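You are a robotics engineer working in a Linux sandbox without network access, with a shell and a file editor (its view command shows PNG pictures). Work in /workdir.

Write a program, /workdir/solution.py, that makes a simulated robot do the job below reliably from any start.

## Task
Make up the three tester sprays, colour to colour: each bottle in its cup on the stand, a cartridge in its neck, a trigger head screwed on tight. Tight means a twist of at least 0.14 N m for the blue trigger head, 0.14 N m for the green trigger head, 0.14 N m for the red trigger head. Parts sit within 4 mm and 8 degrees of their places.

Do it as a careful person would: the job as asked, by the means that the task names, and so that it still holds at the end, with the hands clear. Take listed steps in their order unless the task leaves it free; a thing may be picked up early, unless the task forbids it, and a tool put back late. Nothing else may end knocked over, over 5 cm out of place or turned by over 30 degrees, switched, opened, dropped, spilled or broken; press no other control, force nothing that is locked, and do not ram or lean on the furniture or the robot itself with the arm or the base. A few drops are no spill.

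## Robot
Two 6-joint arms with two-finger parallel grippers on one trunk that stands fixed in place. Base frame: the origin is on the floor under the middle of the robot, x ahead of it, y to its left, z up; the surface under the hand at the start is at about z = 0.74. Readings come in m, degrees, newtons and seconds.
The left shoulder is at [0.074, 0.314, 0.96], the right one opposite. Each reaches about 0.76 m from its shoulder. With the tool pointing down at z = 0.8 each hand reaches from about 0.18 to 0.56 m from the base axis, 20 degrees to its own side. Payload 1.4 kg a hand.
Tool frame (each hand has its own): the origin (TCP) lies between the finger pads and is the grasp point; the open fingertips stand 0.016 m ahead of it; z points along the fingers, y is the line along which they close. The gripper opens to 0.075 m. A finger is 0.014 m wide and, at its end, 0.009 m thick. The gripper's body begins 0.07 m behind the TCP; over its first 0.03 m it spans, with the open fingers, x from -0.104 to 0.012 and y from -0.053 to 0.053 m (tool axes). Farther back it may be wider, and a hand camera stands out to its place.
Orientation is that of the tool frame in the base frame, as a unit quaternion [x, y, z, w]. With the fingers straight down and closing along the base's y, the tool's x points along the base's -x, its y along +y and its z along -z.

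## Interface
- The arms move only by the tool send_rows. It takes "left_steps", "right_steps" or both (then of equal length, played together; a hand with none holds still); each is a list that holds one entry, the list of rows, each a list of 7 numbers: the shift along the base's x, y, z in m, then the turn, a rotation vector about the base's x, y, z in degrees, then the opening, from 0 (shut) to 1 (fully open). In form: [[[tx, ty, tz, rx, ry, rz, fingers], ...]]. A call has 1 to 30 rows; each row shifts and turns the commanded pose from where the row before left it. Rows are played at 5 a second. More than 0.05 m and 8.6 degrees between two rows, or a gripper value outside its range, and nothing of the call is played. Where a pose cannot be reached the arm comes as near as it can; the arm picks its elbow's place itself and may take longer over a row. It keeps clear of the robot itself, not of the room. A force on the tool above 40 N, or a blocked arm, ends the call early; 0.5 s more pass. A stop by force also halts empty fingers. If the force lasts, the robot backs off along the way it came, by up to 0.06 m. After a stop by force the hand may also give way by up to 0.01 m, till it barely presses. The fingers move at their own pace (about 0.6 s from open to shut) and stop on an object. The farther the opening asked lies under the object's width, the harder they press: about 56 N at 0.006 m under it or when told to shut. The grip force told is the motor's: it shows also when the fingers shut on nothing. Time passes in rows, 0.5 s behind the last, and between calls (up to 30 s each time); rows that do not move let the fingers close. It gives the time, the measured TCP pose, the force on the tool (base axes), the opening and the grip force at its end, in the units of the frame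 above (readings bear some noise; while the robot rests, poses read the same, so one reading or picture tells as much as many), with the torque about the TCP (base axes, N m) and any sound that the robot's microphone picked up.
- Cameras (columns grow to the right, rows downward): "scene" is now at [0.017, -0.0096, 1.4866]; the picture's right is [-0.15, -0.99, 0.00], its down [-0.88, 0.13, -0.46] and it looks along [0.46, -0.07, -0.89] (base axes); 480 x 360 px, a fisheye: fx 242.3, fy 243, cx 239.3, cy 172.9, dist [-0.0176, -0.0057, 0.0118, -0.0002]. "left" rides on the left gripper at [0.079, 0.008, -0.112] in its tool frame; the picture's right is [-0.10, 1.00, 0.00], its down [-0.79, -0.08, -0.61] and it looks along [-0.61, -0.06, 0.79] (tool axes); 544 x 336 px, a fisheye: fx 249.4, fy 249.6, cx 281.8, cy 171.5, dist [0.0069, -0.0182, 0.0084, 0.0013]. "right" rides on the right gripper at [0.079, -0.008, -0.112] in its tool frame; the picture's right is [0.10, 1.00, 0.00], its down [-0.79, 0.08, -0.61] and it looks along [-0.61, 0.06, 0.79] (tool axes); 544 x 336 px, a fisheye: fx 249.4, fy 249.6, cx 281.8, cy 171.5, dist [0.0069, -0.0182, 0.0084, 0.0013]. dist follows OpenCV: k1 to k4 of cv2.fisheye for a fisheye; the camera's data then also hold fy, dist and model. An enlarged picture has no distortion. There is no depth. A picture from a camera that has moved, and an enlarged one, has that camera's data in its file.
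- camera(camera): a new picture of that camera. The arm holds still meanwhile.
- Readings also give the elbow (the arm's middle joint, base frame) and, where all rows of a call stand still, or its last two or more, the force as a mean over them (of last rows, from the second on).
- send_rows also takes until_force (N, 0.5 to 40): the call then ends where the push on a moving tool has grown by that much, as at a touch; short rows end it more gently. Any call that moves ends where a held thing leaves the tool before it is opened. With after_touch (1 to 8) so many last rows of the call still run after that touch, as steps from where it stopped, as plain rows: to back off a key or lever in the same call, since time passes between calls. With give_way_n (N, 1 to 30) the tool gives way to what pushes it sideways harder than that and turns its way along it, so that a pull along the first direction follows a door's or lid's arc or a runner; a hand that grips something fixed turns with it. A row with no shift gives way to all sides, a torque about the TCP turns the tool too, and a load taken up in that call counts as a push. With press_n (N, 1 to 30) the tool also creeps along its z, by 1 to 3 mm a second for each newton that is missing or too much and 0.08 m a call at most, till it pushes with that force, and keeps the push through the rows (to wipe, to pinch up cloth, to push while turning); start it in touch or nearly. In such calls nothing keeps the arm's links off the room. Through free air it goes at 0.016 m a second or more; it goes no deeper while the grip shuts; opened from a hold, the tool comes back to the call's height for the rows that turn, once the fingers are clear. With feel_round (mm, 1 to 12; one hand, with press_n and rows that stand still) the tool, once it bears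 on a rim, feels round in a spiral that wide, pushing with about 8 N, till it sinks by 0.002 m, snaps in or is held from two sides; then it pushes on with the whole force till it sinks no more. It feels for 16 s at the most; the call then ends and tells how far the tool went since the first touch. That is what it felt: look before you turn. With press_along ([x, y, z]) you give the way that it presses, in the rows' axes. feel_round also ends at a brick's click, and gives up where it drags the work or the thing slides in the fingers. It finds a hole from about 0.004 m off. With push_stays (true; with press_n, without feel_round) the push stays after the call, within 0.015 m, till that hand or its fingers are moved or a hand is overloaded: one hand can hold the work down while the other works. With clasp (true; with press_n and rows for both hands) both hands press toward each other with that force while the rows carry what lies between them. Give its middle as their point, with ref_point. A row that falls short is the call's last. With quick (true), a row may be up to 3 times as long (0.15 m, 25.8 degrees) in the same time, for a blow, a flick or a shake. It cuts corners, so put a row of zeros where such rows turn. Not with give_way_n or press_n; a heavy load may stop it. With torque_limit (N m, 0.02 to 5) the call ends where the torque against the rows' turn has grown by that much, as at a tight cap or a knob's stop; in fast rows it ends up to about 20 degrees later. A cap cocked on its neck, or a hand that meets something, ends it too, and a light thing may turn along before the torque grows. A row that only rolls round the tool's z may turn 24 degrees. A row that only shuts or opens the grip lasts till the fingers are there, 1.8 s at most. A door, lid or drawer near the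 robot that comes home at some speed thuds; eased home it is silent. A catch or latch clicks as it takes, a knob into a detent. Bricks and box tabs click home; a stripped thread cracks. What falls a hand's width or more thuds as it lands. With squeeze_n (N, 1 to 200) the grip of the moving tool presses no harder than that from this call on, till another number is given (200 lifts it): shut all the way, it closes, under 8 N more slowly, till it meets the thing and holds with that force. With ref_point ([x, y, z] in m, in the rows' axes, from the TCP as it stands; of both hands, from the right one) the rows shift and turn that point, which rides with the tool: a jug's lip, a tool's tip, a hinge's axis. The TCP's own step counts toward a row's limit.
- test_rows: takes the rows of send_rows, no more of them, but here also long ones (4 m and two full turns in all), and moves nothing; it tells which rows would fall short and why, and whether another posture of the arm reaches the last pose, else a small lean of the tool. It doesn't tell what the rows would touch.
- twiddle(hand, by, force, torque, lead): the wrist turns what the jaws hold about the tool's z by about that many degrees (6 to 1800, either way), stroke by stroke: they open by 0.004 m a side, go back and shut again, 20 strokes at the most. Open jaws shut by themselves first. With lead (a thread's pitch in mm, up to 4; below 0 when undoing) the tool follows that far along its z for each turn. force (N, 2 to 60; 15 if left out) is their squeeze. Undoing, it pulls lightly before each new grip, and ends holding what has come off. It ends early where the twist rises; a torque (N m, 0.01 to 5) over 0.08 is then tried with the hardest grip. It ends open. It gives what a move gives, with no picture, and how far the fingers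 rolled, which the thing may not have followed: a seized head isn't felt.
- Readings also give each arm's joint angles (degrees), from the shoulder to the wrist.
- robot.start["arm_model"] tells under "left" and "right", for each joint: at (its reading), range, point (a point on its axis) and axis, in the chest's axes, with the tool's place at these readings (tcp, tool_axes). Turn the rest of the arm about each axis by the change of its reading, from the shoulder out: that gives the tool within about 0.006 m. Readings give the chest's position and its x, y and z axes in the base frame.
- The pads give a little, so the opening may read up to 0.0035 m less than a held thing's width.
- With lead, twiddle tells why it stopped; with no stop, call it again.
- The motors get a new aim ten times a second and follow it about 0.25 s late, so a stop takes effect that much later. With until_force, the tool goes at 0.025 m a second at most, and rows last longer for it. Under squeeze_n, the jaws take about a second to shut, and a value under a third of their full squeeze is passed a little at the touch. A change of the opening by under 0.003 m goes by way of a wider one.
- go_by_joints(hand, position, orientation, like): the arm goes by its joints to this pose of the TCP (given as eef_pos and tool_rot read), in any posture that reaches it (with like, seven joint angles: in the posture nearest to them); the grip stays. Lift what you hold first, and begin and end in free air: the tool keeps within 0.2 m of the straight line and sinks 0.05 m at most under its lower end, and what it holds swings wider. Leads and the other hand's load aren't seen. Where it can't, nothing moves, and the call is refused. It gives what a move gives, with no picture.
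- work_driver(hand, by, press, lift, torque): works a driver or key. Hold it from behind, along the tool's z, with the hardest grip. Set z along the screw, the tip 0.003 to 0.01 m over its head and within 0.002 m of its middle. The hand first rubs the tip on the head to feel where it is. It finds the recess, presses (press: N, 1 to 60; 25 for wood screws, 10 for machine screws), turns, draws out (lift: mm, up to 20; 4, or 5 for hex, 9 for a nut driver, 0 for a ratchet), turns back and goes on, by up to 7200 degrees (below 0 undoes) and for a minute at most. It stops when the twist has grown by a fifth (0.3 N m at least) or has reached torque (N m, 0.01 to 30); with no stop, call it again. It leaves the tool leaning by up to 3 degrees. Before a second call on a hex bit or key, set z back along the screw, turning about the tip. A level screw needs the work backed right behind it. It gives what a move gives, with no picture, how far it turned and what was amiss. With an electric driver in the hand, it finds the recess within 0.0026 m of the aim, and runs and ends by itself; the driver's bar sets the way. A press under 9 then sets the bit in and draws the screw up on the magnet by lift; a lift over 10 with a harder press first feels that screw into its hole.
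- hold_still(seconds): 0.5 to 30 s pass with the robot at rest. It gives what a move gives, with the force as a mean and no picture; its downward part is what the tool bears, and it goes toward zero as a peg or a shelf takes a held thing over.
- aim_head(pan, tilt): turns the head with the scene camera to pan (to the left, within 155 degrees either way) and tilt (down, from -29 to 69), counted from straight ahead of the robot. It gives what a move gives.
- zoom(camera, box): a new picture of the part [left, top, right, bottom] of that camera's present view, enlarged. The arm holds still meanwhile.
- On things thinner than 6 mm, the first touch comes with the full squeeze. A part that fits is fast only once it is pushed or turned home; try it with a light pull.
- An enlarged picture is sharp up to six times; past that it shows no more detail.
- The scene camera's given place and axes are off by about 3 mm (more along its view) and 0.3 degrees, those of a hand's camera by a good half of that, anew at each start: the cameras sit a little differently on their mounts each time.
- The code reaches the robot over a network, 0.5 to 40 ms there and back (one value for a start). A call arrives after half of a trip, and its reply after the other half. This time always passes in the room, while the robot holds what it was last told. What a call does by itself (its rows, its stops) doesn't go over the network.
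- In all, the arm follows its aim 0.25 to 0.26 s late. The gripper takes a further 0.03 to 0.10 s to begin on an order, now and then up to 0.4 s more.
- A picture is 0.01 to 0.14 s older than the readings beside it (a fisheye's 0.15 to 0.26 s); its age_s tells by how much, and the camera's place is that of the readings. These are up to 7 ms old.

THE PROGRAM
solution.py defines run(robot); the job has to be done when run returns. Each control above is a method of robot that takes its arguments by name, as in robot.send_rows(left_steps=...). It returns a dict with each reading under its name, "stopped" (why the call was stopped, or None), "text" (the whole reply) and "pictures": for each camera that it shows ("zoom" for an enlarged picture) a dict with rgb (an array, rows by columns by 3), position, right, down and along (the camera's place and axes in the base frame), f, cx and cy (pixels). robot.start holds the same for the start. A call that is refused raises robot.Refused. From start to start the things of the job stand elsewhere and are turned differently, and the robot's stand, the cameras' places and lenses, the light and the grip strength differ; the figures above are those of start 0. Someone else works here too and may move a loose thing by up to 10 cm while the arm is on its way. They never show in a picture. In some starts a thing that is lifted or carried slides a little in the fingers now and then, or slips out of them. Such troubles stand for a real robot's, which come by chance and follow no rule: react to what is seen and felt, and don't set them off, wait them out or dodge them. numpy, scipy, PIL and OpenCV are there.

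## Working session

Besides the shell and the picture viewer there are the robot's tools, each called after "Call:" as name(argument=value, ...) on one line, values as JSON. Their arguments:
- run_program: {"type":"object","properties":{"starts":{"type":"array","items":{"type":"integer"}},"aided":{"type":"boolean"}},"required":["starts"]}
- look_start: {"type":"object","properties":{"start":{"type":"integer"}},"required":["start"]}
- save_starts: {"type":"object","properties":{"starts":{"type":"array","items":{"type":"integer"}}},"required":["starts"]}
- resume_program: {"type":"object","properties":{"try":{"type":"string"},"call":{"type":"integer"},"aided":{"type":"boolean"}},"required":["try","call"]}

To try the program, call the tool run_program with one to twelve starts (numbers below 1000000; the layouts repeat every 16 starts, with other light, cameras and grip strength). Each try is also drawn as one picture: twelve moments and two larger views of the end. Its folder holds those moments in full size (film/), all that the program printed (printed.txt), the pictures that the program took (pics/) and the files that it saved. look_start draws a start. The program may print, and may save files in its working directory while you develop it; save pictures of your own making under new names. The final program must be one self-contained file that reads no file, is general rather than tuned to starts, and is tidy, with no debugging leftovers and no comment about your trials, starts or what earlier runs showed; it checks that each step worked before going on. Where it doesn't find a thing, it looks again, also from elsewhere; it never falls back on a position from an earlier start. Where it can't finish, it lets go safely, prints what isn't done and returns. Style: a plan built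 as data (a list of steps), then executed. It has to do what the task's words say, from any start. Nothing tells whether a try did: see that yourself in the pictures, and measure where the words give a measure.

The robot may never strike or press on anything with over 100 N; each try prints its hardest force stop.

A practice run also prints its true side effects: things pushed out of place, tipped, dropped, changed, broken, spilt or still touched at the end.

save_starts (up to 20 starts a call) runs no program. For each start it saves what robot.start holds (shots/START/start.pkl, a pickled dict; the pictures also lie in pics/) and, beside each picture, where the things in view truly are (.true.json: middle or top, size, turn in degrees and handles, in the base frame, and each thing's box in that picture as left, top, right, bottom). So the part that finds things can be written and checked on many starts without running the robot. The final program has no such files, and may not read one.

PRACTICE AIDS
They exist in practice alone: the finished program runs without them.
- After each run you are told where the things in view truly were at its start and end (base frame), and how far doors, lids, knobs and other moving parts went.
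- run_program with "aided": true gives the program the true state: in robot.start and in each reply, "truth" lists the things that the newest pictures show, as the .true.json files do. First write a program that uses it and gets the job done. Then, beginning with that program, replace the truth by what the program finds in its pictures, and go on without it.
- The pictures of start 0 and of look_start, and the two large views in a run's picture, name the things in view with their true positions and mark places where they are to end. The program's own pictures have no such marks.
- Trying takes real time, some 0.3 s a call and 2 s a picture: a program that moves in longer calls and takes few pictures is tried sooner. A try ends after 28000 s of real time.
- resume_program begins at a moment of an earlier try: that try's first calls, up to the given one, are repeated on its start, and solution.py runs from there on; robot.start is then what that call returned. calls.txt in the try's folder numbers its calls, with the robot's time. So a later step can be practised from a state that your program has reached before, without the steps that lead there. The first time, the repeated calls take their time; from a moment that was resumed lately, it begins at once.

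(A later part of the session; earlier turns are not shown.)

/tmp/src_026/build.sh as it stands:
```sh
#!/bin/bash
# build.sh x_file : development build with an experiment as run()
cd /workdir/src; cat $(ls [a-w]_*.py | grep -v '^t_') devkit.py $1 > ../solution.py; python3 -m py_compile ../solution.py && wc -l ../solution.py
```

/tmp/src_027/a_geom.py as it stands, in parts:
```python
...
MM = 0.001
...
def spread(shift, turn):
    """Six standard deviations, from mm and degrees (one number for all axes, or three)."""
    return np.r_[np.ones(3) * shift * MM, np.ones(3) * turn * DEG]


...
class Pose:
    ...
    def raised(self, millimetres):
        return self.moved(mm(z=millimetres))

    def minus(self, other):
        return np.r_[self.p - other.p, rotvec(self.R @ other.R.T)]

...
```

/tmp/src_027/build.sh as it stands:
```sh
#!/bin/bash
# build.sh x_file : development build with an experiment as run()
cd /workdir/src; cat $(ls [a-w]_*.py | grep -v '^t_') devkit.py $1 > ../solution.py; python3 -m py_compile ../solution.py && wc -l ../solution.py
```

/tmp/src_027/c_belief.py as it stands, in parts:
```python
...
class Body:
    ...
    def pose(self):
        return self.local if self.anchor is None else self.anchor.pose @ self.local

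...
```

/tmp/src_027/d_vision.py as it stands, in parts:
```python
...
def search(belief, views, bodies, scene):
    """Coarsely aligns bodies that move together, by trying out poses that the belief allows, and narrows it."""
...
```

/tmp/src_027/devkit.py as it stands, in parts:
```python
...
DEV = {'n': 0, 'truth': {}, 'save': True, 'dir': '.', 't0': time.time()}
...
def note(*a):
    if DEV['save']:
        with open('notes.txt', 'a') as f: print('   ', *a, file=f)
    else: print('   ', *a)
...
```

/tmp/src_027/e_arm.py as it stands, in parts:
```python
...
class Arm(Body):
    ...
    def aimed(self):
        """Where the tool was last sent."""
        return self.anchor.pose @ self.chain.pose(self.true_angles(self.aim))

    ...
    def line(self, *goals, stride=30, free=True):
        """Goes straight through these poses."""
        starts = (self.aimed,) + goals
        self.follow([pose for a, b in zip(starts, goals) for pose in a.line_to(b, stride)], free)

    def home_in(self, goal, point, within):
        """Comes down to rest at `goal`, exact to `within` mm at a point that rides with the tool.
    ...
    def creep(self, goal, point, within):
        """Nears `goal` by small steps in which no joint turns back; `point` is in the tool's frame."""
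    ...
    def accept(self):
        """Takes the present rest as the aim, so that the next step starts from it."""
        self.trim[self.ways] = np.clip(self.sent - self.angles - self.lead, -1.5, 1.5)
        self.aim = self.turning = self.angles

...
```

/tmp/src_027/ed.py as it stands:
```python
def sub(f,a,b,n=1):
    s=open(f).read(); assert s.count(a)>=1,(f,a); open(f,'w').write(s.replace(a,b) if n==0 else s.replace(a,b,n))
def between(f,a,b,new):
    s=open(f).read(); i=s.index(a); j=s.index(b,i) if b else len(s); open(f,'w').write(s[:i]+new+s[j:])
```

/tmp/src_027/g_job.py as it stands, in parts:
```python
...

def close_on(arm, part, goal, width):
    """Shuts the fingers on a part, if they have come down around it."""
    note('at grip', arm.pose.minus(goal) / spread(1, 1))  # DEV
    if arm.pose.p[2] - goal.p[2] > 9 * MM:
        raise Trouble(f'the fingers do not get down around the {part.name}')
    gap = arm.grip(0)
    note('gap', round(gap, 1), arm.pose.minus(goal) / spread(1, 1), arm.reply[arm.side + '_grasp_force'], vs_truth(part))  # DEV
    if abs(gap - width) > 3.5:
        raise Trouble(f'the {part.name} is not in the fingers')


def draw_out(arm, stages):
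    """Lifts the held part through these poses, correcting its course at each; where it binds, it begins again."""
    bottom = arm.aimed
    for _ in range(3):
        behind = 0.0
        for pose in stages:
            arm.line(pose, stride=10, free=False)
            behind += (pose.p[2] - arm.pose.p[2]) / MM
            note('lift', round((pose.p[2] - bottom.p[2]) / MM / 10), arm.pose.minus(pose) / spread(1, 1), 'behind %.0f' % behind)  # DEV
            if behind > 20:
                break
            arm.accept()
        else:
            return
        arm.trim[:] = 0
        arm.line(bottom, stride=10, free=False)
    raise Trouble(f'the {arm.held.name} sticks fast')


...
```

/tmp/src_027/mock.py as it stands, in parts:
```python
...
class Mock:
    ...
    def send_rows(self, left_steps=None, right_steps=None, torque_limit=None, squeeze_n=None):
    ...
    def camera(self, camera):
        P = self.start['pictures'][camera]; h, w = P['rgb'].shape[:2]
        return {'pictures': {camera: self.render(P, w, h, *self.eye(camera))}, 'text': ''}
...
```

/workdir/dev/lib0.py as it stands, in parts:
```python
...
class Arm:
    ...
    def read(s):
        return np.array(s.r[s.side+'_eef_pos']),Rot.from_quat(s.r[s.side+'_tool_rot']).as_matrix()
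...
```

Call:
run_program(starts=[31217], aided=true)

```text
start 31217: the program ran to its end; ended at 234 s after 143 calls; force stops 0; side effects: none; picture: runs/028_start31217/film.png
truly, at the start (base frame, m): tester stand middle [0.451, -0.002, 0.76], turned -81.0 degrees; blue tester bottle middle [0.449, 0.354, 0.816], turned -96.0 degrees; blue cartridge middle [0.53, 0.257, 0.774], turned -96.0 degrees; green tester bottle middle [0.539, 0.345, 0.816], turned -96.0 degrees; green cartridge middle [0.351, 0.275, 0.774], turned -96.0 degrees; red tester bottle middle [0.36, 0.363, 0.816], turned -96.0 degrees; red cartridge middle [0.441, 0.266, 0.774], turned -96.0 degrees; blue trigger head middle [0.526, -0.287, 0.836], turned 2.0 degrees; green trigger head middle [0.436, -0.29, 0.836], turned 2.0 degrees; red trigger head middle [0.346, -0.293, 0.836], turned 2.0 degrees; sprayer board middle [0.436, -0.279, 0.796], turned -88.0 degrees; blue dishcloth middle [0.381, -0.602, 0.753]; shelf divider middle [0.36, 0.547, 0.775], turned 0.0 degrees; yellow tray middle [0.58, -0.602, 0.752], turned -90.0 degrees; shelf divider middle [0.41, 0.547, 0.775], turned 0.0 degrees; bath cleaner card middle [0.294, 0.724, 0.778], turned -90.0 degrees
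truly, at the end (base frame, m): tester stand middle [0.451, -0.002, 0.76], turned -81.0 degrees; blue tester bottle middle [0.437, 0.116, 0.817], turned -81.0 degrees; green tester bottle middle [0.457, -0.002, 0.817], turned -83.0 degrees; green cartridge middle [0.352, 0.275, 0.774], turned -96.0 degrees; red tester bottle middle [0.475, -0.119, 0.817], turned -82.0 degrees; red cartridge middle [0.475, -0.119, 0.869], turned -70.0 degrees; blue trigger head middle [0.526, -0.287, 0.836], turned 2.0 degrees; green trigger head middle [0.436, -0.29, 0.836], turned 2.0 degrees; red trigger head middle [0.346, -0.293, 0.836], turned 2.0 degrees; sprayer board middle [0.436, -0.279, 0.796], turned -88.0 degrees; tester leaflet middle [0.741, 0.051, 0.873], turned -97.0 degrees; blue dishcloth middle [0.381, -0.602, 0.753]
real time 470 {'send_rows': 263, 'camera': 67, 'zoom': 50} cpu 89
```

```bash
cd /workdir; cp /tmp/final_027.py solution.py; cd runs/028_start31217; grep -E "STEP|slid|gap|SLID|sink|miss|TROUB|grip|!" notes.txt | cut -c1-190
```

```text
    STEP 0 transfer red bottle clock 35.4 call 19
    grip red bottle left [ 21.29 -30.    45.  ]
    SLID
    at grip [ 0.61 -1.68 -0.06 -0.14 -0.19 -0.2 ]
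    gap 25.8 [ 0.61 -1.89 -0.27 -0.32 -0.16 -0.08] 50.9 [-10.7   3.3  -1.1] dyaw 1 lean 0.3/1
    slid [ 0.02 -0.33  0.22 -1.33 -0.59 -1.55] gap 25.8 [-6.   4.8 -1.2] dyaw 1 lean 0.9/1
    slid [-0.1   0.06  0.22 -0.1  -0.16 -0.06] gap 25.8 [-5.3  3.4  0.7] dyaw 2 lean 0.4/1
    miss [ 1.8  -0.65 -1.08] lean 0.4 [-5.3  3.4  0.7] dyaw 2 lean 0.4/1  sd [0.36 0.35 0.31]
    slid [ 0.22  0.11 -0.23 -0.08  0.11 -0.02] gap 25.8 [-5.5  3.7  0.6] dyaw 3 lean 0.1/1
    miss [ 0.12 -1.17 -0.17] lean 0.1 [-5.5  3.7  0.6] dyaw 3 lean 0.1/1  sd [0.35 0.31 0.29]
    sink 17.7 [ 0.16  0.2  -1.32  0.43 -0.12  0.21] [0.1, 0.1, 2.8] [-6.5  3.5  0.5] dyaw 2 lean 0.5/1
    sink -1.5 [-0.02  0.07  1.65  0.37 -0.27  0.22] [-0.2, 1.6, 4.8] [-6.5  3.3  0.3] dyaw 2 lean 0.5/1
    STEP 1 transfer green bottle clock 90.2 call 50
    grip green bottle left [ 22.04 -20.    40.  ]
    at grip [0.05 1.02 0.73 0.39 0.06 0.  ]
    gap 25.2 [-0.06  1.12 -0.27  0.38  0.14  0.02] 50.5 [-8.8  0.4 -0.1] dyaw 0 lean 0.2/1
    slid [ 0.62 -1.32 -0.49 -1.16 -0.24 -2.35] gap 25.2 [-5.5  3.2  1.1] dyaw 2 lean 0.7/1
    slid [-0.26  0.07  0.27 -0.29 -0.08 -0.28] gap 25.2 [-6.   2.3  0.6] dyaw 3 lean 1.6/1
    miss [ 3.28  0.13 -5.22] lean 1.6 [-6.   2.3  0.6] dyaw 3 lean 1.6/1  sd [0.3  0.36 0.28]
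    slid [-0.14  0.1   0.16  0.08 -0.08  0.17] gap 25.1 [-5.9  2.6  0.1] dyaw 3 lean 0.7/1
    miss [ 0.06  1.19 -2.72] lean 0.7 [-5.9  2.6  0.1] dyaw 3 lean 0.7/1  sd [0.3  0.32 0.27]
    sink 17.7 [ 0.42 -0.9   2.6  -0.23 -0.26  0.06] [0.1, -0.2, 2.0] [-6.3  2.3  0.5] dyaw 3 lean 0.7/0
    sink -1.5 [ 0.07 -0.81  3.   -0.23 -0.26  0.03] [0.2, 0.3, 1.5] [-6.6  2.4  0.7] dyaw 3 lean 0.7/0
    STEP 2 transfer blue bottle clock 137.4 call 84
    grip blue bottle left [ 23. -20.  30.]
    at grip [ 0.29  0.99  3.08  0.01 -0.18  0.49]
    gap 25.0 [ 0.59  0.89  2.88  0.01 -0.2   0.46] 51.3 [-7.8  1.3 -1.1] dyaw 0 lean 0.1/2
    slid [ 2.3  -2.74 -0.64  0.72  0.67 -1.05] gap 25.0 [-6.1  1.3  0.1] dyaw -0 lean 1.7/2
    slid [-0.86  0.12  0.48 -0.26 -0.54 -0.37] gap 24.9 [-6.2  3.1  0.2] dyaw 1 lean 0.5/1
    miss [2.46 2.24 1.26] lean 0.5 [-6.2  3.1  0.2] dyaw 1 lean 0.5/1  sd [0.26 0.35 0.28]
    slid [ 0.2  -0.   -0.18 -0.05  0.06 -0.11] gap 24.9 [-5.9  3.3  0.3] dyaw 1 lean 0.6/1
    miss [ 0.68  0.9  -0.68] lean 0.6 [-5.9  3.3  0.3] dyaw 1 lean 0.6/1  sd [0.24 0.31 0.26]
    sink 17.7 [-0.66  0.11 -0.03  0.09  0.05  0.07] [1.3, 0.4, 2.8] [-6.8  3.2 -0.1] dyaw 1 lean 0.6/0
    sink -1.5 [-1.41  0.41  1.19  0.22  0.15  0.06] [-0.4, 1.1, 5.0] [-6.7  2.7 -0.1] dyaw 1 lean 0.6/0
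    STEP 3 transfer red cartridge clock 178.5 call 110
    grip red cartridge left [ 11.04 -60.    60.  ]
    SLID
    at grip [ 0.05  0.65 -0.05  0.2   0.    0.13]
    gap 23.1 [-0.04  0.45  0.05  0.03  0.23  0.32] 51.1 [-9.4  2.2 -0.4] dyaw -2 lean 0.0/3
    SLID
    slid [-2.26 -0.53  1.62  6.34 -0.7   1.51] gap 23.4 [-6.8  3.7 -1.8] dyaw -8 lean 2.0/3
    slid [ 0.47  0.05 -0.38  1.18  0.14  0.76] gap 23.4 [-5.6  3.1  1.1] dyaw -10 lean 0.6/1
    miss [ 1.18 -0.61  0.97] lean 0.6 [-5.6  3.1  1.1] dyaw -10 lean 0.6/1 [-5.6  3.6 -0.4] dyaw 2 lean 0.5/0 sd [0.37 0.38 0.3 ]
    slid [ 0.19  0.06 -0.27  1.83  0.07  1.05] gap 23.4 [-5.4  2.3  1.1] dyaw -12 lean 0.2/0
    miss [ 0.3  -0.05 -2.03] lean 0.2 [-5.4  2.3  1.1] dyaw -12 lean 0.2/0 [-5.5  3.6 -0.4] dyaw 2 lean 0.5/0 sd [0.36 0.33 0.28]
    sink 27.5 [ 0.18 -0.6   2.02  0.06  0.16  0.03] [0.5, 0.1, 2.4] [-5.9  2.6  1.1] dyaw -12 lean 0.2/0
    sink -1.5 [ 0.07 -0.82  2.8  -0.11 -0.06  0.05] [0.3, 0.5, 2.8] [-5.9  2.3  1. ] dyaw -12 lean 0.2/0
```

```bash
cd /workdir; cat > solution.py <<'E'
import numpy as np
def show(tag, r):
    t = r.get('truth') or []
    t = t['things'] if isinstance(t, dict) else t
    print(tag, r.get('clock'), r.get('left_eef_pos'), 'gap', r.get('left_finger_gap'), 'F', r.get('left_grasp_force'), r.get('stopped'), [(x['centre'], x['tilt']) for x in t if x['name'] == 'blue tester bottle'])
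def run(robot):
    show('start', robot.start)
    for k in range(8):
        show('cam', robot.camera(camera='left'))
        r = robot.send_rows(left_steps=[[[0, 0, 0, 0, 0, 0, 0]] * 8]); show('still', r)
E
```

```text
(no output)
```

Call:
resume_program(try="027_start31217", call=90, aided=true)

```text
start 31217: the program ran to its end; ended at 157 s after 16 calls; force stops 0; side effects: tester bottle blue is still touched; picture: runs/029_start31217/film.png
truly, at the start (base frame, m): tester stand middle [0.451, -0.002, 0.76], turned -81.0 degrees; blue tester bottle middle [0.449, 0.354, 0.816], turned -96.0 degrees; blue cartridge middle [0.53, 0.257, 0.774], turned -96.0 degrees; green tester bottle middle [0.539, 0.345, 0.816], turned -96.0 degrees; green cartridge middle [0.351, 0.275, 0.774], turned -96.0 degrees; red tester bottle middle [0.36, 0.363, 0.816], turned -96.0 degrees; red cartridge middle [0.441, 0.266, 0.774], turned -96.0 degrees; blue trigger head middle [0.526, -0.287, 0.836], turned 2.0 degrees; green trigger head middle [0.436, -0.29, 0.836], turned 2.0 degrees; red trigger head middle [0.346, -0.293, 0.836], turned 2.0 degrees; sprayer board middle [0.436, -0.279, 0.796], turned -88.0 degrees; blue dishcloth middle [0.381, -0.602, 0.753]; shelf divider middle [0.36, 0.547, 0.775], turned 0.0 degrees; yellow tray middle [0.58, -0.602, 0.752], turned -90.0 degrees; shelf divider middle [0.41, 0.547, 0.775], turned 0.0 degrees; bath cleaner card middle [0.294, 0.724, 0.778], turned -90.0 degrees
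truly, at the end (base frame, m): tester stand middle [0.451, -0.002, 0.76], turned -81.0 degrees; blue tester bottle middle [0.435, 0.116, 0.968], turned -80.0 degrees; blue cartridge middle [0.53, 0.258, 0.774], turned -96.0 degrees; green tester bottle middle [0.457, -0.002, 0.817], turned -83.0 degrees; green cartridge middle [0.351, 0.275, 0.774], turned -96.0 degrees; red tester bottle middle [0.476, -0.119, 0.817], turned -81.0 degrees; red cartridge middle [0.441, 0.266, 0.774], turned -96.0 degrees; blue trigger head middle [0.526, -0.287, 0.836], turned 2.0 degrees; green trigger head middle [0.436, -0.29, 0.836], turned 2.0 degrees; red trigger head middle [0.346, -0.293, 0.836], turned 2.0 degrees; sprayer board middle [0.436, -0.279, 0.796], turned -88.0 degrees; bottle board middle [0.446, 0.316, 0.756], turned -96.0 degrees; tester leaflet middle [0.741, 0.051, 0.873], turned -97.0 degrees; blue dishcloth middle [0.381, -0.602, 0.753]
start 140.1 [0.4352, 0.1184, 1.0377] gap 0.0248 F 50.8 None [([0.435, 0.116, 0.968], 0)]
cam None None gap None F None None [([0.435, 0.116, 0.968], 0)]
still 142.2 [0.4352, 0.1182, 1.0377] gap 0.0248 F 50.9 None [([0.435, 0.116, 0.968], 0)]
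cam None None gap None F None None [([0.435, 0.116, 0.968], 0)]
still 144.4 [0.4353, 0.1182, 1.0377] gap 0.0248 F 50.9 None [([0.435, 0.116, 0.968], 0)]
cam None None gap None F None None [([0.435, 0.116, 0.968], 0)]
still 146.6 [0.4353, 0.1181, 1.0378] gap 0.0248 F 50.7 None [([0.435, 0.116, 0.968], 0)]
cam None None gap None F None None [([0.435, 0.116, 0.968], 0)]
still 148.8 [0.4353, 0.118, 1.0378] gap 0.0248 F 50.8 None [([0.435, 0.116, 0.968], 0)]
cam None None gap None F None None [([0.435, 0.116, 0.968], 0)]
still 150.9 [0.4353, 0.1179, 1.0378] gap 0.0248 F 50.4 None [([0.435, 0.116, 0.968], 0)]
cam None None gap None F None None [([0.435, 0.116, 0.968], 0)]
still 153.1 [0.4353, 0.1179, 1.0378] gap 0.0248 F 50.8 None [([0.435, 0.116, 0.968], 0)]
cam None None gap None F None None [([0.435, 0.116, 0.968], 0)]
still 155.3 [0.4354, 0.1177, 1.0379] gap 0.0248 F 50.6 None [([0.435, 0.116, 0.968], 0)]
cam None None gap None F None None [([0.435, 0.116, 0.968], 0)]
still 157.5 [0.4354, 0.1176, 1.0379] gap 0.0248 F 50.8 None [([0.435, 0.116, 0.968], 0)]
```

Call:
resume_program(try="027_start31217", call=94, aided=true)

```text
start 31217: the program ran to its end; ended at 163 s after 16 calls; force stops 0; side effects: tester bottle blue is still touched; picture: runs/030_start31217/film.png
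truly, at the start (base frame, m): tester stand middle [0.451, -0.002, 0.76], turned -81.0 degrees; blue tester bottle middle [0.449, 0.354, 0.816], turned -96.0 degrees; blue cartridge middle [0.53, 0.257, 0.774], turned -96.0 degrees; green tester bottle middle [0.539, 0.345, 0.816], turned -96.0 degrees; green cartridge middle [0.351, 0.275, 0.774], turned -96.0 degrees; red tester bottle middle [0.36, 0.363, 0.816], turned -96.0 degrees; red cartridge middle [0.441, 0.266, 0.774], turned -96.0 degrees; blue trigger head middle [0.526, -0.287, 0.836], turned 2.0 degrees; green trigger head middle [0.436, -0.29, 0.836], turned 2.0 degrees; red trigger head middle [0.346, -0.293, 0.836], turned 2.0 degrees; sprayer board middle [0.436, -0.279, 0.796], turned -88.0 degrees; blue dishcloth middle [0.381, -0.602, 0.753]; shelf divider middle [0.36, 0.547, 0.775], turned 0.0 degrees; yellow tray middle [0.58, -0.602, 0.752], turned -90.0 degrees; shelf divider middle [0.41, 0.547, 0.775], turned 0.0 degrees; bath cleaner card middle [0.294, 0.724, 0.778], turned -90.0 degrees
truly, at the end (base frame, m): tester stand middle [0.451, -0.002, 0.76], turned -81.0 degrees; blue tester bottle middle [0.438, 0.115, 0.846], turned -80.0 degrees; blue cartridge middle [0.53, 0.258, 0.774], turned -96.0 degrees; green tester bottle middle [0.457, -0.002, 0.817], turned -83.0 degrees; green cartridge middle [0.351, 0.275, 0.774], turned -96.0 degrees; red tester bottle middle [0.476, -0.119, 0.817], turned -81.0 degrees; red cartridge middle [0.441, 0.266, 0.774], turned -96.0 degrees; blue trigger head middle [0.526, -0.287, 0.836], turned 2.0 degrees; green trigger head middle [0.436, -0.29, 0.836], turned 2.0 degrees; red trigger head middle [0.346, -0.293, 0.836], turned 2.0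 degrees; bottle board middle [0.446, 0.316, 0.756], turned -96.0 degrees; sprayer board middle [0.436, -0.279, 0.796], turned -88.0 degrees; tester leaflet middle [0.741, 0.051, 0.873], turned -97.0 degrees; blue dishcloth middle [0.381, -0.602, 0.753]
start 145.5 [0.4379, 0.1169, 0.923] gap 0.0249 F 50.6 None [([0.439, 0.116, 0.848], 1)]
cam None None gap None F None None [([0.439, 0.116, 0.848], 1)]
still 147.7 [0.4378, 0.1168, 0.9228] gap 0.0249 F 50.0 None [([0.439, 0.116, 0.848], 1)]
cam None None gap None F None None [([0.439, 0.116, 0.848], 1)]
still 149.8 [0.4376, 0.1167, 0.9226] gap 0.0249 F 50.6 None [([0.439, 0.116, 0.848], 1)]
cam None None gap None F None None [([0.439, 0.116, 0.848], 1)]
still 152.0 [0.4375, 0.1164, 0.9222] gap 0.0249 F 50.1 None [([0.439, 0.115, 0.848], 1)]
cam None None gap None F None None [([0.439, 0.115, 0.848], 1)]
still 154.2 [0.4373, 0.1163, 0.922] gap 0.0249 F 50.0 None [([0.439, 0.115, 0.847], 1)]
cam None None gap None F None None [([0.439, 0.115, 0.847], 1)]
still 156.4 [0.4372, 0.1162, 0.9217] gap 0.0249 F 50.1 None [([0.438, 0.115, 0.847], 0)]
cam None None gap None F None None [([0.438, 0.115, 0.847], 0)]
still 158.5 [0.4372, 0.116, 0.9217] gap 0.0249 F 50.2 None [([0.438, 0.115, 0.847], 0)]
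cam None None gap None F None None [([0.438, 0.115, 0.847], 0)]
still 160.7 [0.4371, 0.1159, 0.9215] gap 0.0249 F 50.4 None [([0.438, 0.115, 0.847], 0)]
cam None None gap None F None None [([0.438, 0.115, 0.847], 0)]
still 162.9 [0.437, 0.1158, 0.9213] gap 0.0249 F 50.7 None [([0.438, 0.115, 0.846], 0)]
```

```bash
cd /workdir; cp /tmp/final_027.py solution.py
```

```text
(no output)
```

```bash
cd /workdir/runs; python3 - <<'E'
import glob, re, numpy as np
tot = 0; runs = 0
for f in sorted(glob.glob('0[12]*/notes.txt')):
    step = ''; first = False; seen = False
    for l in open(f):
        l = l.strip()
        if l.startswith('STEP'): step = l[:40]
        if l.startswith('gap'): first = True
        if l.startswith('slid'):
            seen = True
            v = np.array(re.search(r'\[(.*?)\]', l).group(1).split(), float); tot += 1
            if np.hypot(v[0], v[2]) > (4 if first else 3): print(f[:-10], step, 'first' if first else '', l[:130])
            first = False
        if 'left the tool' in l: print(f, l[:100])
    runs += seen
print(tot, runs)
E
grep -l "left the tool" */printed.txt; for d in 027_*; do echo -n "$(wc -l < $d/printed.txt) "; done
```

```text
015_start12 STEP 1 transfer green bottle clock 68.5   slid [-3.85  0.8   2.53 -0.84 -2.32 -0.57] gap 25.4 [-2.9  4.1  0.5] dyaw -9 lean 3.1/1
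015_start12 STEP 1 transfer green bottle clock 68.5   slid [ 3.62 -1.44 -7.55  0.42  3.34 -0.46] gap 25.4 [0.8 2.2 5.5] dyaw -7 lean 2.8/5
015_start12 STEP 1 transfer green bottle clock 68.5   slid [ 2.96 -0.12 -1.88  0.05  1.75 -0.04] gap 25.4 [-4.   2.1  3.9] dyaw -7 lean 1.5/2
015_start15 STEP 3 transfer red cartridge clock 135.  slid [-1.53 -0.31  3.55  0.21 -0.18 -0.09] gap 23.2 [ 7.8  0.1 -9.1] dyaw -0 lean 0.6/1
015_start15 STEP 3 transfer red cartridge clock 135.  slid [ 3.15  0.33 -3.82 -0.28  2.73  0.08] gap 23.2 [ 7.2 -1.2 -0.6] dyaw 0 lean 1.0/1
015_start5 STEP 0 transfer red bottle clock 22.2 29 first slid [ 3.66 -1.54 -2.06  0.4   1.13 -0.62] gap 25.1 [-3.9 -3.7 -1.2] dyaw -10 lean 1.3/0
015_start5 STEP 0 transfer red bottle clock 22.2 29  slid [-3.84  0.63  0.15 -0.48 -2.59 -0.4 ] gap 25.0 [-5.  -0.3  1.2] dyaw -9 lean 2.2/1
019_start1002/notes.txt ! stopped in row 2 (left hand): the held thing left the tool; the commanded pose is now the measured
019_start1002/notes.txt TROUBLE transfer the left arm stopped in row 2 (left hand): the held thing left the tool; the comman
019_start1004 STEP 0 transfer red bottle clock 34.2 ca  slid [ 3.    0.12 -2.43 -0.22  1.57 -0.16] gap 25.4 [ 0.8  2.  -2.5] dyaw -7 lean 2.7/4
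019_start1004 STEP 0 transfer red bottle clock 34.2 ca  slid [ 3.54  0.08 -3.04 -0.13  1.87 -0.07] gap 25.4 [1.1 0.6 0.3] dyaw -8 lean 2.9/4
019_start1004 STEP 0 transfer red bottle clock 34.2 ca  slid [ 10.18   0.67 -11.72  -0.46   7.08  -0.15] gap 25.4 [ 2.5 -3.3  1.7] dyaw -7 lean 6.9/8
019_start1004 STEP 0 transfer red bottle clock 34.2 ca  slid [ 3.77  0.06 -6.22 -0.28  2.4  -0.27] gap 25.4 [-0.2  1.8  0.8] dyaw -7 lean 2.9/5
019_start1004 STEP 0 transfer red bottle clock 34.2 ca  slid [ 2.51  0.04 -3.23 -0.05  1.64 -0.02] gap 25.4 [ 0.6  1.8 -0.4] dyaw -7 lean 2.3/4
019_start1004 STEP 0 transfer red bottle clock 34.2 ca  slid [ 4.   -0.02 -6.43 -0.11  4.18 -0.06] gap 25.4 [ 1.9 -1.   0.7] dyaw -7 lean 4.7/6
019_start1004 STEP 0 transfer red bottle clock 34.2 ca  slid [ 3.83 -0.27 -7.72 -0.14  3.54 -0.21] gap 25.4 [1.  1.3 0.8] dyaw -6 lean 4.3/5
019_start1004 STEP 0 transfer red bottle clock 34.2 ca  slid [  4.78   0.14 -12.33  -0.19   5.82  -0.03] gap 25.4 [1.9 1.  0.7] dyaw -6 lean 6.5/8
019_start1004 STEP 0 transfer red bottle clock 34.2 ca  slid [  3.81  -0.1  -13.7   -0.06   6.63  -0.04] gap 25.1 [1.3 1.4 0.3] dyaw -7 lean 7.3/8
019_start1005 STEP 5 transfer blue cartridge clock 320  slid [-2.47  0.14 -2.79 -0.04 -0.87  0.11] gap 23.7 [-3.8  2.1  5.1] dyaw 0 lean 1.5/1
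019_start1005 STEP 5 transfer blue cartridge clock 320  slid [ 1.31 -0.01  3.6   0.03  0.32  0.06] gap 23.7 [-6.   1.2 -0.8] dyaw -1 lean 0.6/1
019_start1006 STEP 2 transfer blue bottle clock 127.5  first slid [ 3.77 -0.03  3.75  0.11  0.17  0.25] gap 24.9 [-3.8  0.5  0.1] dyaw 3 lean 0.6/0
019_start1008 STEP 6 transfer blue head clock 302.0 ca  slid [ 1.66  0.05 -2.72 -0.03  0.61 -0.12] gap 33.7 [-1.7 -1.5 -1.1] dyaw 1 lean 1.1/2
019_start1009 STEP 5 transfer blue cartridge clock 274  slid [ 7.19  0.31 -3.82 -0.36  8.    0.07] gap 23.7 [ 3.6 -2.3  0.5] dyaw -2 lean 7.7/9
019_start1010 STEP 5 transfer blue cartridge clock 289  slid [ 6.57  0.24 -3.52 -0.35  7.01  0.14] gap 23.7 [-3.7  0.4  1.1] dyaw -2 lean 6.7/8
023_start2009 STEP 8 transfer green head clock 447.4 c  slid [-3.99 -0.07  0.01 -0.02 -1.98 -0.34] gap 34.1 [2.6 5.6 0.4] dyaw 7 lean 8.2/8
023_start2009 STEP 8 transfer green head clock 447.4 c  slid [ 3.46 -0.08 -4.44  0.16  4.92 -0.09] gap 34.1 [ 1.8 -0.5 -1.2] dyaw 7 lean 4.3/2
023_start2013 STEP 6 transfer blue head clock 356.5 ca  slid [-4.14  0.02 -0.48  0.5  -4.76  0.47] gap 33.9 [-2.7 -0.5 -0.3] dyaw -3 lean 4.4/1
024_start3001/notes.txt ! stopped in row 8 (right hand): the held thing left the tool; the commanded pose is now the measure
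024_start3001/notes.txt TROUBLE tighten the right arm stopped in row 8 (right hand): the held thing left the tool; the comma
024_start3003 STEP 8 transfer green head clock 444.2 c  slid [-3.54  0.11 -0.02 -2.49 -0.58 -2.3 ] gap 34.0
024_start3005 STEP 2 transfer blue bottle clock 119.0  first slid [ 5.63  1.31  1.39 -2.69  1.35 -3.68] gap 25.2
024_start3009 STEP 2 transfer blue bottle clock 123.0  first slid [ 4.48  0.62  6.87 -0.48 -0.68 -0.47] gap 24.9
024_start3010/notes.txt ! stopped in row 5 (right hand): the held thing left the tool; the commanded pose is now the measure
024_start3010/notes.txt TROUBLE tighten the right arm stopped in row 5 (right hand): the held thing left the tool; the comma
024_start3011 STEP 6 transfer blue head clock 337.9 ca first slid [ 5.4   0.09 -3.53  4.83  4.55  2.67] gap 33.4
024_start3011 STEP 6 transfer blue head clock 337.9 ca  slid [-3.75  0.02 -1.48  1.19 -0.39  0.52] gap 33.3
024_start3014 STEP 6 transfer blue head clock 316.2 ca  slid [-5.15  0.06 -0.22 -0.11 -1.14  0.09] gap 33.6
025_start3001 STEP 1 transfer green bottle clock 82.2  first slid [ 5.05  1.35  4.3  -6.44 -0.2  -8.04] gap 25.1
025_start3011 STEP 6 transfer blue head clock 329.4 ca  slid [ 7.83 -0.1   1.47  4.78  2.24  1.97] gap 33.4
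025_start3011 STEP 6 transfer blue head clock 329.4 ca  slid [-3.99 -0.05 -2.18  2.52  0.02  0.97] gap 33.4
025_start512342 STEP 6 transfer blue head clock 323.1 ca  slid [-5.5   0.1   0.58 -0.91 -1.54 -0.26] gap 34.0
025_start777713 STEP 2 transfer blue bottle clock 126.0   slid [ 2.41  0.09  2.97 -0.33  0.11 -0.52] gap 24.8
025_start77786 STEP 1 transfer green bottle clock 69.8   slid [-0.39  0.47  4.14 -1.17 -1.14 -1.16] gap 24.9
025_start901234 STEP 6 transfer blue head clock 310.0 ca  slid [-4.17 -0.01 -1.88  0.31 -1.02  0.42] gap 34.1
1701 60
011_start4/printed.txt
019_start1002/printed.txt
024_start3001/printed.txt
024_start3010/printed.txt
027_start31217/printed.txt
1 1 1 2 1 1 1 1 1 1 1 1 
```

```bash
cd /workdir/runs; grep -B14 "left the tool; the commanded pose is now the measure" 019_start1002/notes.txt | grep -v creep | head -16 | cut -c1-170; echo; grep -B3 -A1 "left the tool" 011_start4/printed.txt | cut -c1-170 | head; echo; for r in 019_start1006 024_start3005 024_start3009 025_start3001 025_start777713 025_start77786; do echo $r; grep -E "^ *(STEP [0-2] |slid|gap|grip)" $r/notes.txt | awk '/STEP/{n++} /grip/{g=$0} n<=3 && !/cartridge|head/' | awk '/STEP/{printf "\n%s %s: ", $4,$5} /grip/{printf "%s ", $0} /slid/{sub(/gap.*/,""); gsub(/[][]/," "); printf " (%s %s)", $2,$4}' | cut -c1-170; echo; done
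```

```text
    confirm 0.0 0.0 [('green bottle', 85)] [0.88 0.88]
    seen [-0.06 -0.2  -1.09] lean 0.3 yaw 0.0 [-3.8  4.8 -0.9] dyaw 1 lean 0.3/0
    STEP 2 transfer blue bottle clock 320.1 call 212
    grip blue bottle left [23.61  0.   30.  ]
    look 66 left [] 983s
    confirm 0.0 0.0 [('board', 95), ('blue bottle', 93)] [0.91]
    part moved by [-0.38  0.94  0.43  0.09 -0.03 -0.1 ] [-3.3  4.5 -0. ] dyaw 0 lean 0.1/0
    look 67 left [] 988s
    confirm 0.0 0.0 [('blue bottle', 83)] [0.89]
    part moved by [-1.26  0.94  0.54 -0.08 -0.18 -0.06] [-3.2  4.6 -0. ] dyaw 0 lean 0.1/0
    ! stopped in row 2 (left hand): the held thing left the tool; the commanded pose is now the measured one
    TROUBLE transfer the left arm stopped in row 2 (left hand): the held thing left the tool; the commanded pose is now the measured one

head local z 122.90 yaw -24.5 [ 1.6  2.1 -0.9] dyaw 1 lean 0.5/0
stroke 1 from 106.61389697969835 head at 155.50605779241414 clear [3.58] room [ 21.  43.  56.  62.  62.  54.  38.  14. -90. -90.]
down hd 107.0/106.6 [ 0.12  2.69 -3.94] F [9.3, 4.8, 2.4] T [-0.11, 0.07, -0.1] gap 75.2 ([0.457, 0.002, 0.857], 65.0, 0) ([0.447, 0.007, 0.817], -72.0, 0) -72.0
   ! stopped in row 1 (right hand): the held thing left the tool; the commanded pose is now the measured one
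TROUBLE the right arm stopped: stopped in row 1 (right hand): the held thing left the tool; the commanded pose is now the measured one
real time 81 {'send_rows': 62, 'camera': 5, 'zoom': 4} cpu 5

019_start1006

red bottle:     grip red bottle left [ 22.04 -20.    40.  ]  (1.8 -1.17) (-0.27 0.27) (0.09 -0.07)
green bottle:     grip green bottle left [ 22.66 -20.    35.  ]  (1.04 -0.63) (-0.58 0.29) (0.04 0.04)
blue bottle:     grip blue bottle left [ 23.45 -20.    25.  ]  (3.77 3.75) (-1.43 0.93) (0.08 0.23) (-1.72 0.11) (0.17 -0.07) (0.15 -0.08) (0.01 0.02) (1.16 -0.76) (-0.38

024_start3005

red bottle:     grip red bottle left [ 22.15 -20.    40.  ]  (-0.54 0.46) (0.76 -0.63)
green bottle:     grip green bottle left [ 22.7 -20.   35. ]  (1.02 -0.92) (-0.78 0.48) (0.2 -0.14)
blue bottle:     grip blue bottle left [ 23.39 -10.    30.  ]  (5.63 1.39) (-0.52 0.56) (0.08 0.04) (-0.14 0.19) (-1.89 0.48) (-0.39 0.28) (-0.16 0.07) (-0.25 0.4) (-0.02

024_start3009

red bottle:     grip red bottle left [ 21.02 -40.    45.  ]  (1.27 -1.64) (-1.41 1.11) (0.33 -0.29)
green bottle:     grip green bottle left [ 21.97 -30.    40.  ]  (1.54 -1.42) (-0.44 0.4) (-0.19 0.21)
blue bottle:     grip blue bottle left [ 23.01 -20.    30.  ]  (4.48 6.87) (-0.45 0.52) (-0.43 0.28) (-2.1 0.7) (2.52 -1.18) (-0.15 -0.) (1.66 -0.74) (0.7 -0.92) (-0.18 0

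025_start3001

red bottle:     grip red bottle left [ 22.99 -10.    30.  ]  (-0.01 1.01) (0.49 -0.3) (-0.27 0.1) (0.27 -0.24)
green bottle:     grip green bottle left [ 23. -10.  35.]  (5.05 4.3) (-0.29 0.86)
blue bottle:     grip blue bottle left [23.59  0.   30.  ]  (1.49 -0.85) (-0.21 0.39) (-0.06 0.17) (0.57 -0.38) (-1.43 0.41) (0.41 -0.15) (0.3 -0.2) (-0.95 0.62) (1.13 -0

025_start777713

red bottle:     grip red bottle left [ 21.02 -40.    45.  ]  (-0.26 -0.56) (-0.82 0.73) (0.22 -0.4)
green bottle:     grip green bottle left [ 22.05 -20.    40.  ]  (0.6 -0.13) (-0.01 -0.22) (-0.1 0.14)
blue bottle:     grip blue bottle left [ 23.01 -20.    30.  ]  (2.79 2.78) (-0.45 0.22) (2.41 2.97) (-0.13 0.21) (-2.23 0.42) (-0.74 -0.96) (-0.07 -0.07) (-0.42 -0.27) (-

025_start77786

red bottle:     grip red bottle left [ 22.27 -30.    35.  ]  (0.51 0.19) (-0.16 0.26)
green bottle:     grip green bottle left [ 22.63 -10.    40.  ]  (0.43 0.09) (-0.39 4.14) (0.26 -0.25)
blue bottle:     grip blue bottle left [23.17  0.   35.  ]  (2.12 -0.5) (-0.19 0.25) (0.44 0.91) (0.02 0.01) (-0.05 0.04) (1.53 -1.01) (-0.04 -0.03) (1.14 -1.36) (-1.3 1.
```

```bash
cd /workdir/runs; python3 - <<'E'
import glob, re, numpy as np
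np.set_printoptions(precision=1, suppress=True, linewidth=200)
R = {'bottle': [], 'cartridge': [], 'head': []}
for f in sorted(glob.glob('02[3-8]*/notes.txt')):
    kind = None; cur = None
    for l in open(f):
        l = l.strip()
        if l.startswith('STEP'): kind = None; cur = None
        if l.startswith('grip'): kind = l.split()[2]; tilt = float(l.strip(']').split()[-1])
        if l.startswith('gap') and kind and cur is None:
            v = np.array(re.search(r'\[(.*?)\]', l).group(1).split(), float); cur = [float(l.split()[1]), v[2], tilt, 0, 0]; R[kind].append(cur)
        if l.startswith('slid') and cur:
            v = np.array(re.search(r'\[(.*?)\]', l).group(1).split(), float); t = np.radians(cur[2])
            d = v[0] * np.sin(t) + v[2] * np.cos(t); cur[3] += d; cur[4] = max(cur[4], d)
for k, a in R.items():
    a = np.array(a); print(k, len(a))
    for name, c in zip(('gap', 'z err at grip', 'tilt', 'seen lower', 'max one'), a.T): print('  ', name, np.percentile(c, [0, 5, 25, 50, 75, 95, 100]))
    print('   total high', np.sort(a[:, 1] + a[:, 3])[[0, 2, 5, len(a) // 2]], np.sort(a[:, 1] + a[:, 3])[-12:])
E
```

```text
bottle 123
   gap [24.9 25.  25.1 25.3 25.6 25.8 26.3]
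   z err at grip [-2.9 -1.3 -0.2  1.1  1.9  2.6  3.4]
   tilt [25. 25. 30. 35. 35. 40. 45.]
   seen lower [-0.9 -0.4  0.1  0.3  0.6  1.6  8.4]
   max one [0.  0.  0.2 0.3 0.5 1.4 8.2]
   total high [-2.5 -1.6 -1.2  1.6] [ 3.1  3.2  3.4  3.4  3.7  3.8  3.8  5.1  5.6  8.1  9.5 10.9]
cartridge 121
   gap [21.8 22.  23.1 23.4 23.6 23.8 23.9]
   z err at grip [-3.5 -1.6  0.1  1.   1.6  2.1  2.8]
   tilt [25. 25. 25. 25. 40. 45. 60.]
   seen lower [-2.6 -1.5 -0.9 -0.6 -0.2  0.2  1. ]
   max one [0.  0.  0.  0.1 0.2 0.8 1.4]
   total high [-4.  -3.4 -3.2  0.5] [1.6 1.7 1.7 1.7 1.7 1.8 1.9 2.  2.  2.  2.7 3.4]
head 115
   gap [33.  33.4 33.8 33.9 34.1 34.3 34.6]
   z err at grip [-4.3 -2.1 -0.4  0.7  1.4  2.6  3.9]
   tilt [25. 35. 40. 45. 55. 60. 60.]
   seen lower [-2.4 -1.5 -0.3 -0.   0.3  1.2  3.3]
   max one [0.  0.  0.1 0.2 0.6 2.2 7.5]
   total high [-4.8 -3.5 -2.8  0.7] [2.4 2.5 2.7 2.8 2.9 2.9 3.  3.  4.3 4.4 4.8 5.2]
```

```bash
cd /workdir/src; cat > /tmp/e3.py <<'E'
exec(open('/workdir/src/ed.py').read())
sub('g_job.py', '''    arm.accept()
    arm.line(goal.raised(1.5), stride=5)
    arm.creep(goal, np.zeros(3), 1.5)
    if np.linalg.norm(arm.pose.p - goal.p) > 2.5 * MM:
        arm.home_in(goal, goal.p, 1.5)
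    close_on(arm, part, goal, kind.width)
''', '''    come_down(arm, goal)
    close_on(arm, part, goal, kind.width)
''')
sub('g_job.py', '''def close_on(arm''', '''def come_down(arm, goal):
    """Brings the open fingers the last way down around a part, to the full depth of their hold."""
    arm.accept()
    arm.line(goal.raised(1.5), stride=5)
    arm.creep(goal, np.zeros(3), 1.5)
    if np.linalg.norm(arm.pose.p - goal.p) > 2.5 * MM:
        arm.home_in(goal, goal.p, 1.5)
    high = (arm.pose.p[2] - goal.p[2]) / MM
    note('high', arm.pose.minus(goal) / spread(1, 1))  # DEV
    if high > 0.8:
        arm.line(arm.aimed.raised(-min(high, 4)), free=False)


def close_on(arm''')
E
python3 /tmp/e3.py; ./build.sh x_7.py
```

```text
1892 ../solution.py
```

Call:
run_program(starts=[31217,3009,777713,53651], aided=true)

```text
start 31217: the program ran to its end; ended at 795 s after 505 calls; force stops 0; side effects: none; picture: runs/031_start31217/film.png
truly, at the start (base frame, m): tester stand middle [0.451, -0.002, 0.76], turned -81.0 degrees; blue tester bottle middle [0.449, 0.354, 0.816], turned -96.0 degrees; blue cartridge middle [0.53, 0.257, 0.774], turned -96.0 degrees; green tester bottle middle [0.539, 0.345, 0.816], turned -96.0 degrees; green cartridge middle [0.351, 0.275, 0.774], turned -96.0 degrees; red tester bottle middle [0.36, 0.363, 0.816], turned -96.0 degrees; red cartridge middle [0.441, 0.266, 0.774], turned -96.0 degrees; blue trigger head middle [0.526, -0.287, 0.836], turned 2.0 degrees; green trigger head middle [0.436, -0.29, 0.836], turned 2.0 degrees; red trigger head middle [0.346, -0.293, 0.836], turned 2.0 degrees; sprayer board middle [0.436, -0.279, 0.796], turned -88.0 degrees; blue dishcloth middle [0.381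, -0.602, 0.753]; shelf divider middle [0.36, 0.547, 0.775], turned 0.0 degrees; yellow tray middle [0.58, -0.602, 0.752], turned -90.0 degrees; shelf divider middle [0.41, 0.547, 0.775], turned 0.0 degrees; bath cleaner card middle [0.294, 0.724, 0.778], turned -90.0 degrees
truly, at the end (base frame, m): tester stand middle [0.451, -0.002, 0.76], turned -81.0 degrees; blue tester bottle middle [0.437, 0.115, 0.817], turned -86.0 degrees; blue cartridge middle [0.436, 0.116, 0.869], turned -87.0 degrees; green tester bottle middle [0.456, -0.001, 0.817], turned -85.0 degrees; green cartridge middle [0.456, -0.001, 0.869], turned -155.0 degrees; red tester bottle middle [0.475, -0.117, 0.817], turned -84.0 degrees; red cartridge middle [0.475, -0.117, 0.869], turned -90.0 degrees; blue trigger head middle [0.44, 0.126, 0.855], turned 165.0 degrees; green trigger head middle [0.461, 0.009, 0.855], turned 156.0 degrees; red trigger head middle [0.48, -0.107, 0.855], turned 156.0 degrees; sprayer board middle [0.436, -0.279, 0.796], turned -88.0 degrees; bottle board middle [0.447, 0.32, 0.756], turned -97.0 degrees; shelf divider middle [0.36, 0.547, 0.775], turned 0.0 degrees; shelf divider middle [0.41, 0.547, 0.775], turned 0.0 degrees; shelf divider middle [0.46, 0.547, 0.775], turned 0.0 degrees; divider holder middle [0.46, 0.547, 0.75], turned -90.0 degrees
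All three sprays are made up.
real time 1676 {'send_rows': 1202, 'camera': 177, 'zoom': 103} cpu 177

start 3009: the program ran to its end; ended at 774 s after 497 calls; force stops 0; side effects: none; picture: runs/031_start3009/film.png
truly, at the start (base frame, m): tester stand middle [0.451, -0.002, 0.76], turned -81.0 degrees; blue tester bottle middle [0.449, 0.354, 0.816], turned -96.0 degrees; blue cartridge middle [0.53, 0.257, 0.774], turned -96.0 degrees; green tester bottle middle [0.539, 0.345, 0.816], turned -96.0 degrees; green cartridge middle [0.351, 0.275, 0.774], turned -96.0 degrees; red tester bottle middle [0.36, 0.363, 0.816], turned -96.0 degrees; red cartridge middle [0.441, 0.266, 0.774], turned -96.0 degrees; blue trigger head middle [0.526, -0.287, 0.836], turned 2.0 degrees; green trigger head middle [0.436, -0.29, 0.836], turned 2.0 degrees; red trigger head middle [0.346, -0.293, 0.836], turned 2.0 degrees; sprayer board middle [0.436, -0.279, 0.796], turned -88.0 degrees; blue dishcloth middle [0.381, -0.602, 0.753]; shelf divider middle [0.36, 0.547, 0.775], turned 0.0 degrees; yellow tray middle [0.58, -0.602, 0.752], turned -90.0 degrees; shelf divider middle [0.41, 0.547, 0.775], turned 0.0 degrees; bath cleaner card middle [0.294, 0.724, 0.778], turned -90.0 degrees
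truly, at the end (base frame, m): tester stand middle [0.451, -0.002, 0.76], turned -81.0 degrees; blue tester bottle middle [0.437, 0.115, 0.817], turned -86.0 degrees; blue cartridge middle [0.437, 0.114, 0.869], turned -86.0 degrees; green tester bottle middle [0.456, -0.001, 0.817], turned -85.0 degrees; green cartridge middle [0.456, -0.001, 0.869], turned -132.0 degrees; red tester bottle middle [0.475, -0.117, 0.817], turned -84.0 degrees; red cartridge middle [0.475, -0.117, 0.869], turned -82.0 degrees; blue trigger head middle [0.442, 0.125, 0.855], turned 158.0 degrees; green trigger head middle [0.461, 0.009, 0.855], turned 154.0 degrees; red trigger head middle [0.48, -0.107, 0.855], turned 156.0 degrees; sprayer board middle [0.436, -0.279, 0.796], turned -88.0 degrees; bottle board middle [0.446, 0.318, 0.756], turned -96.0 degrees; shelf divider middle [0.36, 0.547, 0.775], turned 0.0 degrees; shelf divider middle [0.41, 0.547, 0.775], turned 0.0 degrees; shelf divider middle [0.46, 0.547, 0.775], turned 0.0 degrees; divider holder middle [0.46, 0.547, 0.75], turned -90.0 degrees
All three sprays are made up.
real time 1622 {'send_rows': 1174, 'camera': 171, 'zoom': 92} cpu 168

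start 777713: the program ran to its end; ended at 741 s after 452 calls; force stops 0; side effects: none; picture: runs/031_start777713/film.png
truly, at the start (base frame, m): tester stand middle [0.451, -0.002, 0.76], turned -81.0 degrees; blue tester bottle middle [0.449, 0.354, 0.816], turned -96.0 degrees; blue cartridge middle [0.53, 0.257, 0.774], turned -96.0 degrees; green tester bottle middle [0.539, 0.345, 0.816], turned -96.0 degrees; green cartridge middle [0.351, 0.275, 0.774], turned -96.0 degrees; red tester bottle middle [0.36, 0.363, 0.816], turned -96.0 degrees; red cartridge middle [0.441, 0.266, 0.774], turned -96.0 degrees; blue trigger head middle [0.526, -0.287, 0.836], turned 2.0 degrees; green trigger head middle [0.436, -0.29, 0.836], turned 2.0 degrees; red trigger head middle [0.346, -0.293, 0.836], turned 2.0 degrees; sprayer board middle [0.436, -0.279, 0.796], turned -88.0 degrees; blue dishcloth middle [0.381, -0.602, 0.753]; shelf divider middle [0.36, 0.547, 0.775], turned 0.0 degrees; yellow tray middle [0.58, -0.602, 0.752], turned -90.0 degrees; shelf divider middle [0.41, 0.547, 0.775], turned 0.0 degrees; bath cleaner card middle [0.294, 0.724, 0.778], turned -90.0 degrees
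truly, at the end (base frame, m): tester stand middle [0.451, -0.002, 0.76], turned -81.0 degrees; blue tester bottle middle [0.437, 0.115, 0.817], turned -85.0 degrees; blue cartridge middle [0.437, 0.116, 0.869], turned -119.0 degrees; green tester bottle middle [0.456, -0.001, 0.817], turned -86.0 degrees; green cartridge middle [0.457, -0.001, 0.869], turned -137.0 degrees; red tester bottle middle [0.475, -0.117, 0.817], turned -84.0 degrees; red cartridge middle [0.476, -0.116, 0.869], turned -76.0 degrees; blue trigger head middle [0.442, 0.126, 0.855], turned 156.0 degrees; green trigger head middle [0.461, 0.009, 0.855], turned 155.0 degrees; red trigger head middle [0.48, -0.107, 0.855], turned 156.0 degrees; sprayer board middle [0.436, -0.279, 0.796], turned -88.0 degrees; bottle board middle [0.447, 0.317, 0.756], turned -96.0 degrees; shelf divider middle [0.36, 0.547, 0.775], turned 0.0 degrees; shelf divider middle [0.41, 0.547, 0.775], turned 0.0 degrees; shelf divider middle [0.46, 0.547, 0.775], turned 0.0 degrees; divider holder middle [0.46, 0.547, 0.75], turned -90.0 degrees
All three sprays are made up.
real time 1604 {'send_rows': 1160, 'camera': 159, 'zoom': 91} cpu 176

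start 53651: the program ran to its end; ended at 906 s after 534 calls; force stops 0; side effects: none; picture: runs/031_start53651/film.png
truly, at the start (base frame, m): tester stand middle [0.451, 0.027, 0.76], turned -114.0 degrees; blue tester bottle middle [0.46, 0.353, 0.816], turned -90.0 degrees; blue cartridge middle [0.55, 0.265, 0.774], turned -90.0 degrees; green tester bottle middle [0.55, 0.353, 0.816], turned -90.0 degrees; green cartridge middle [0.37, 0.265, 0.774], turned -90.0 degrees; red tester bottle middle [0.37, 0.353, 0.816], turned -90.0 degrees; red cartridge middle [0.46, 0.265, 0.774], turned -90.0 degrees; blue trigger head middle [0.545, -0.297, 0.836], turned 5.0 degrees; green trigger head middle [0.456, -0.305, 0.836], turned 5.0 degrees; red trigger head middle [0.366, -0.314, 0.836], turned 5.0 degrees; sprayer board middle [0.455, -0.294, 0.796], turned -85.0 degrees; shelf divider middle [0.36, 0.547, 0.775], turned 0.0 degrees; tester leaflet middle [0.741, -0.02, 0.873], turned -84.0 degrees; shelf divider middle [0.41, 0.547, 0.775], turned 0.0 degrees; bath cleaner card middle [0.294, 0.724, 0.778], turned -90.0 degrees; shelf divider middle [0.46, 0.547, 0.775], turned 0.0 degrees
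truly, at the end (base frame, m): tester stand middle [0.451, 0.027, 0.76], turned -114.0 degrees; blue tester bottle middle [0.504, 0.132, 0.817], turned -119.0 degrees; blue cartridge middle [0.505, 0.132, 0.869], turned -98.0 degrees; green tester bottle middle [0.456, 0.025, 0.817], turned -119.0 degrees; green cartridge middle [0.455, 0.026, 0.869], turned -87.0 degrees; red tester bottle middle [0.407, -0.083, 0.817], turned -119.0 degrees; red cartridge middle [0.406, -0.083, 0.869], turned -140.0 degrees; blue trigger head middle [0.495, 0.126, 0.855], turned -57.0 degrees; green trigger head middle [0.446, 0.019, 0.855], turned -59.0 degrees; red trigger head middle [0.399, -0.091, 0.855], turned -42.0 degrees; sprayer board middle [0.454, -0.294, 0.796], turned -85.0 degrees; bottle board middle [0.46, 0.315, 0.756], turned -90.0 degrees; shelf divider middle [0.36, 0.547, 0.775], turned 0.0 degrees; shelf divider middle [0.41, 0.547, 0.775], turned 0.0 degrees; shelf divider middle [0.46, 0.547, 0.775], turned 0.0 degrees; divider holder middle [0.46, 0.547, 0.75], turned -90.0 degrees
All three sprays are made up.
real time 1993 {'send_rows': 1440, 'camera': 183, 'zoom': 107} cpu 245
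```

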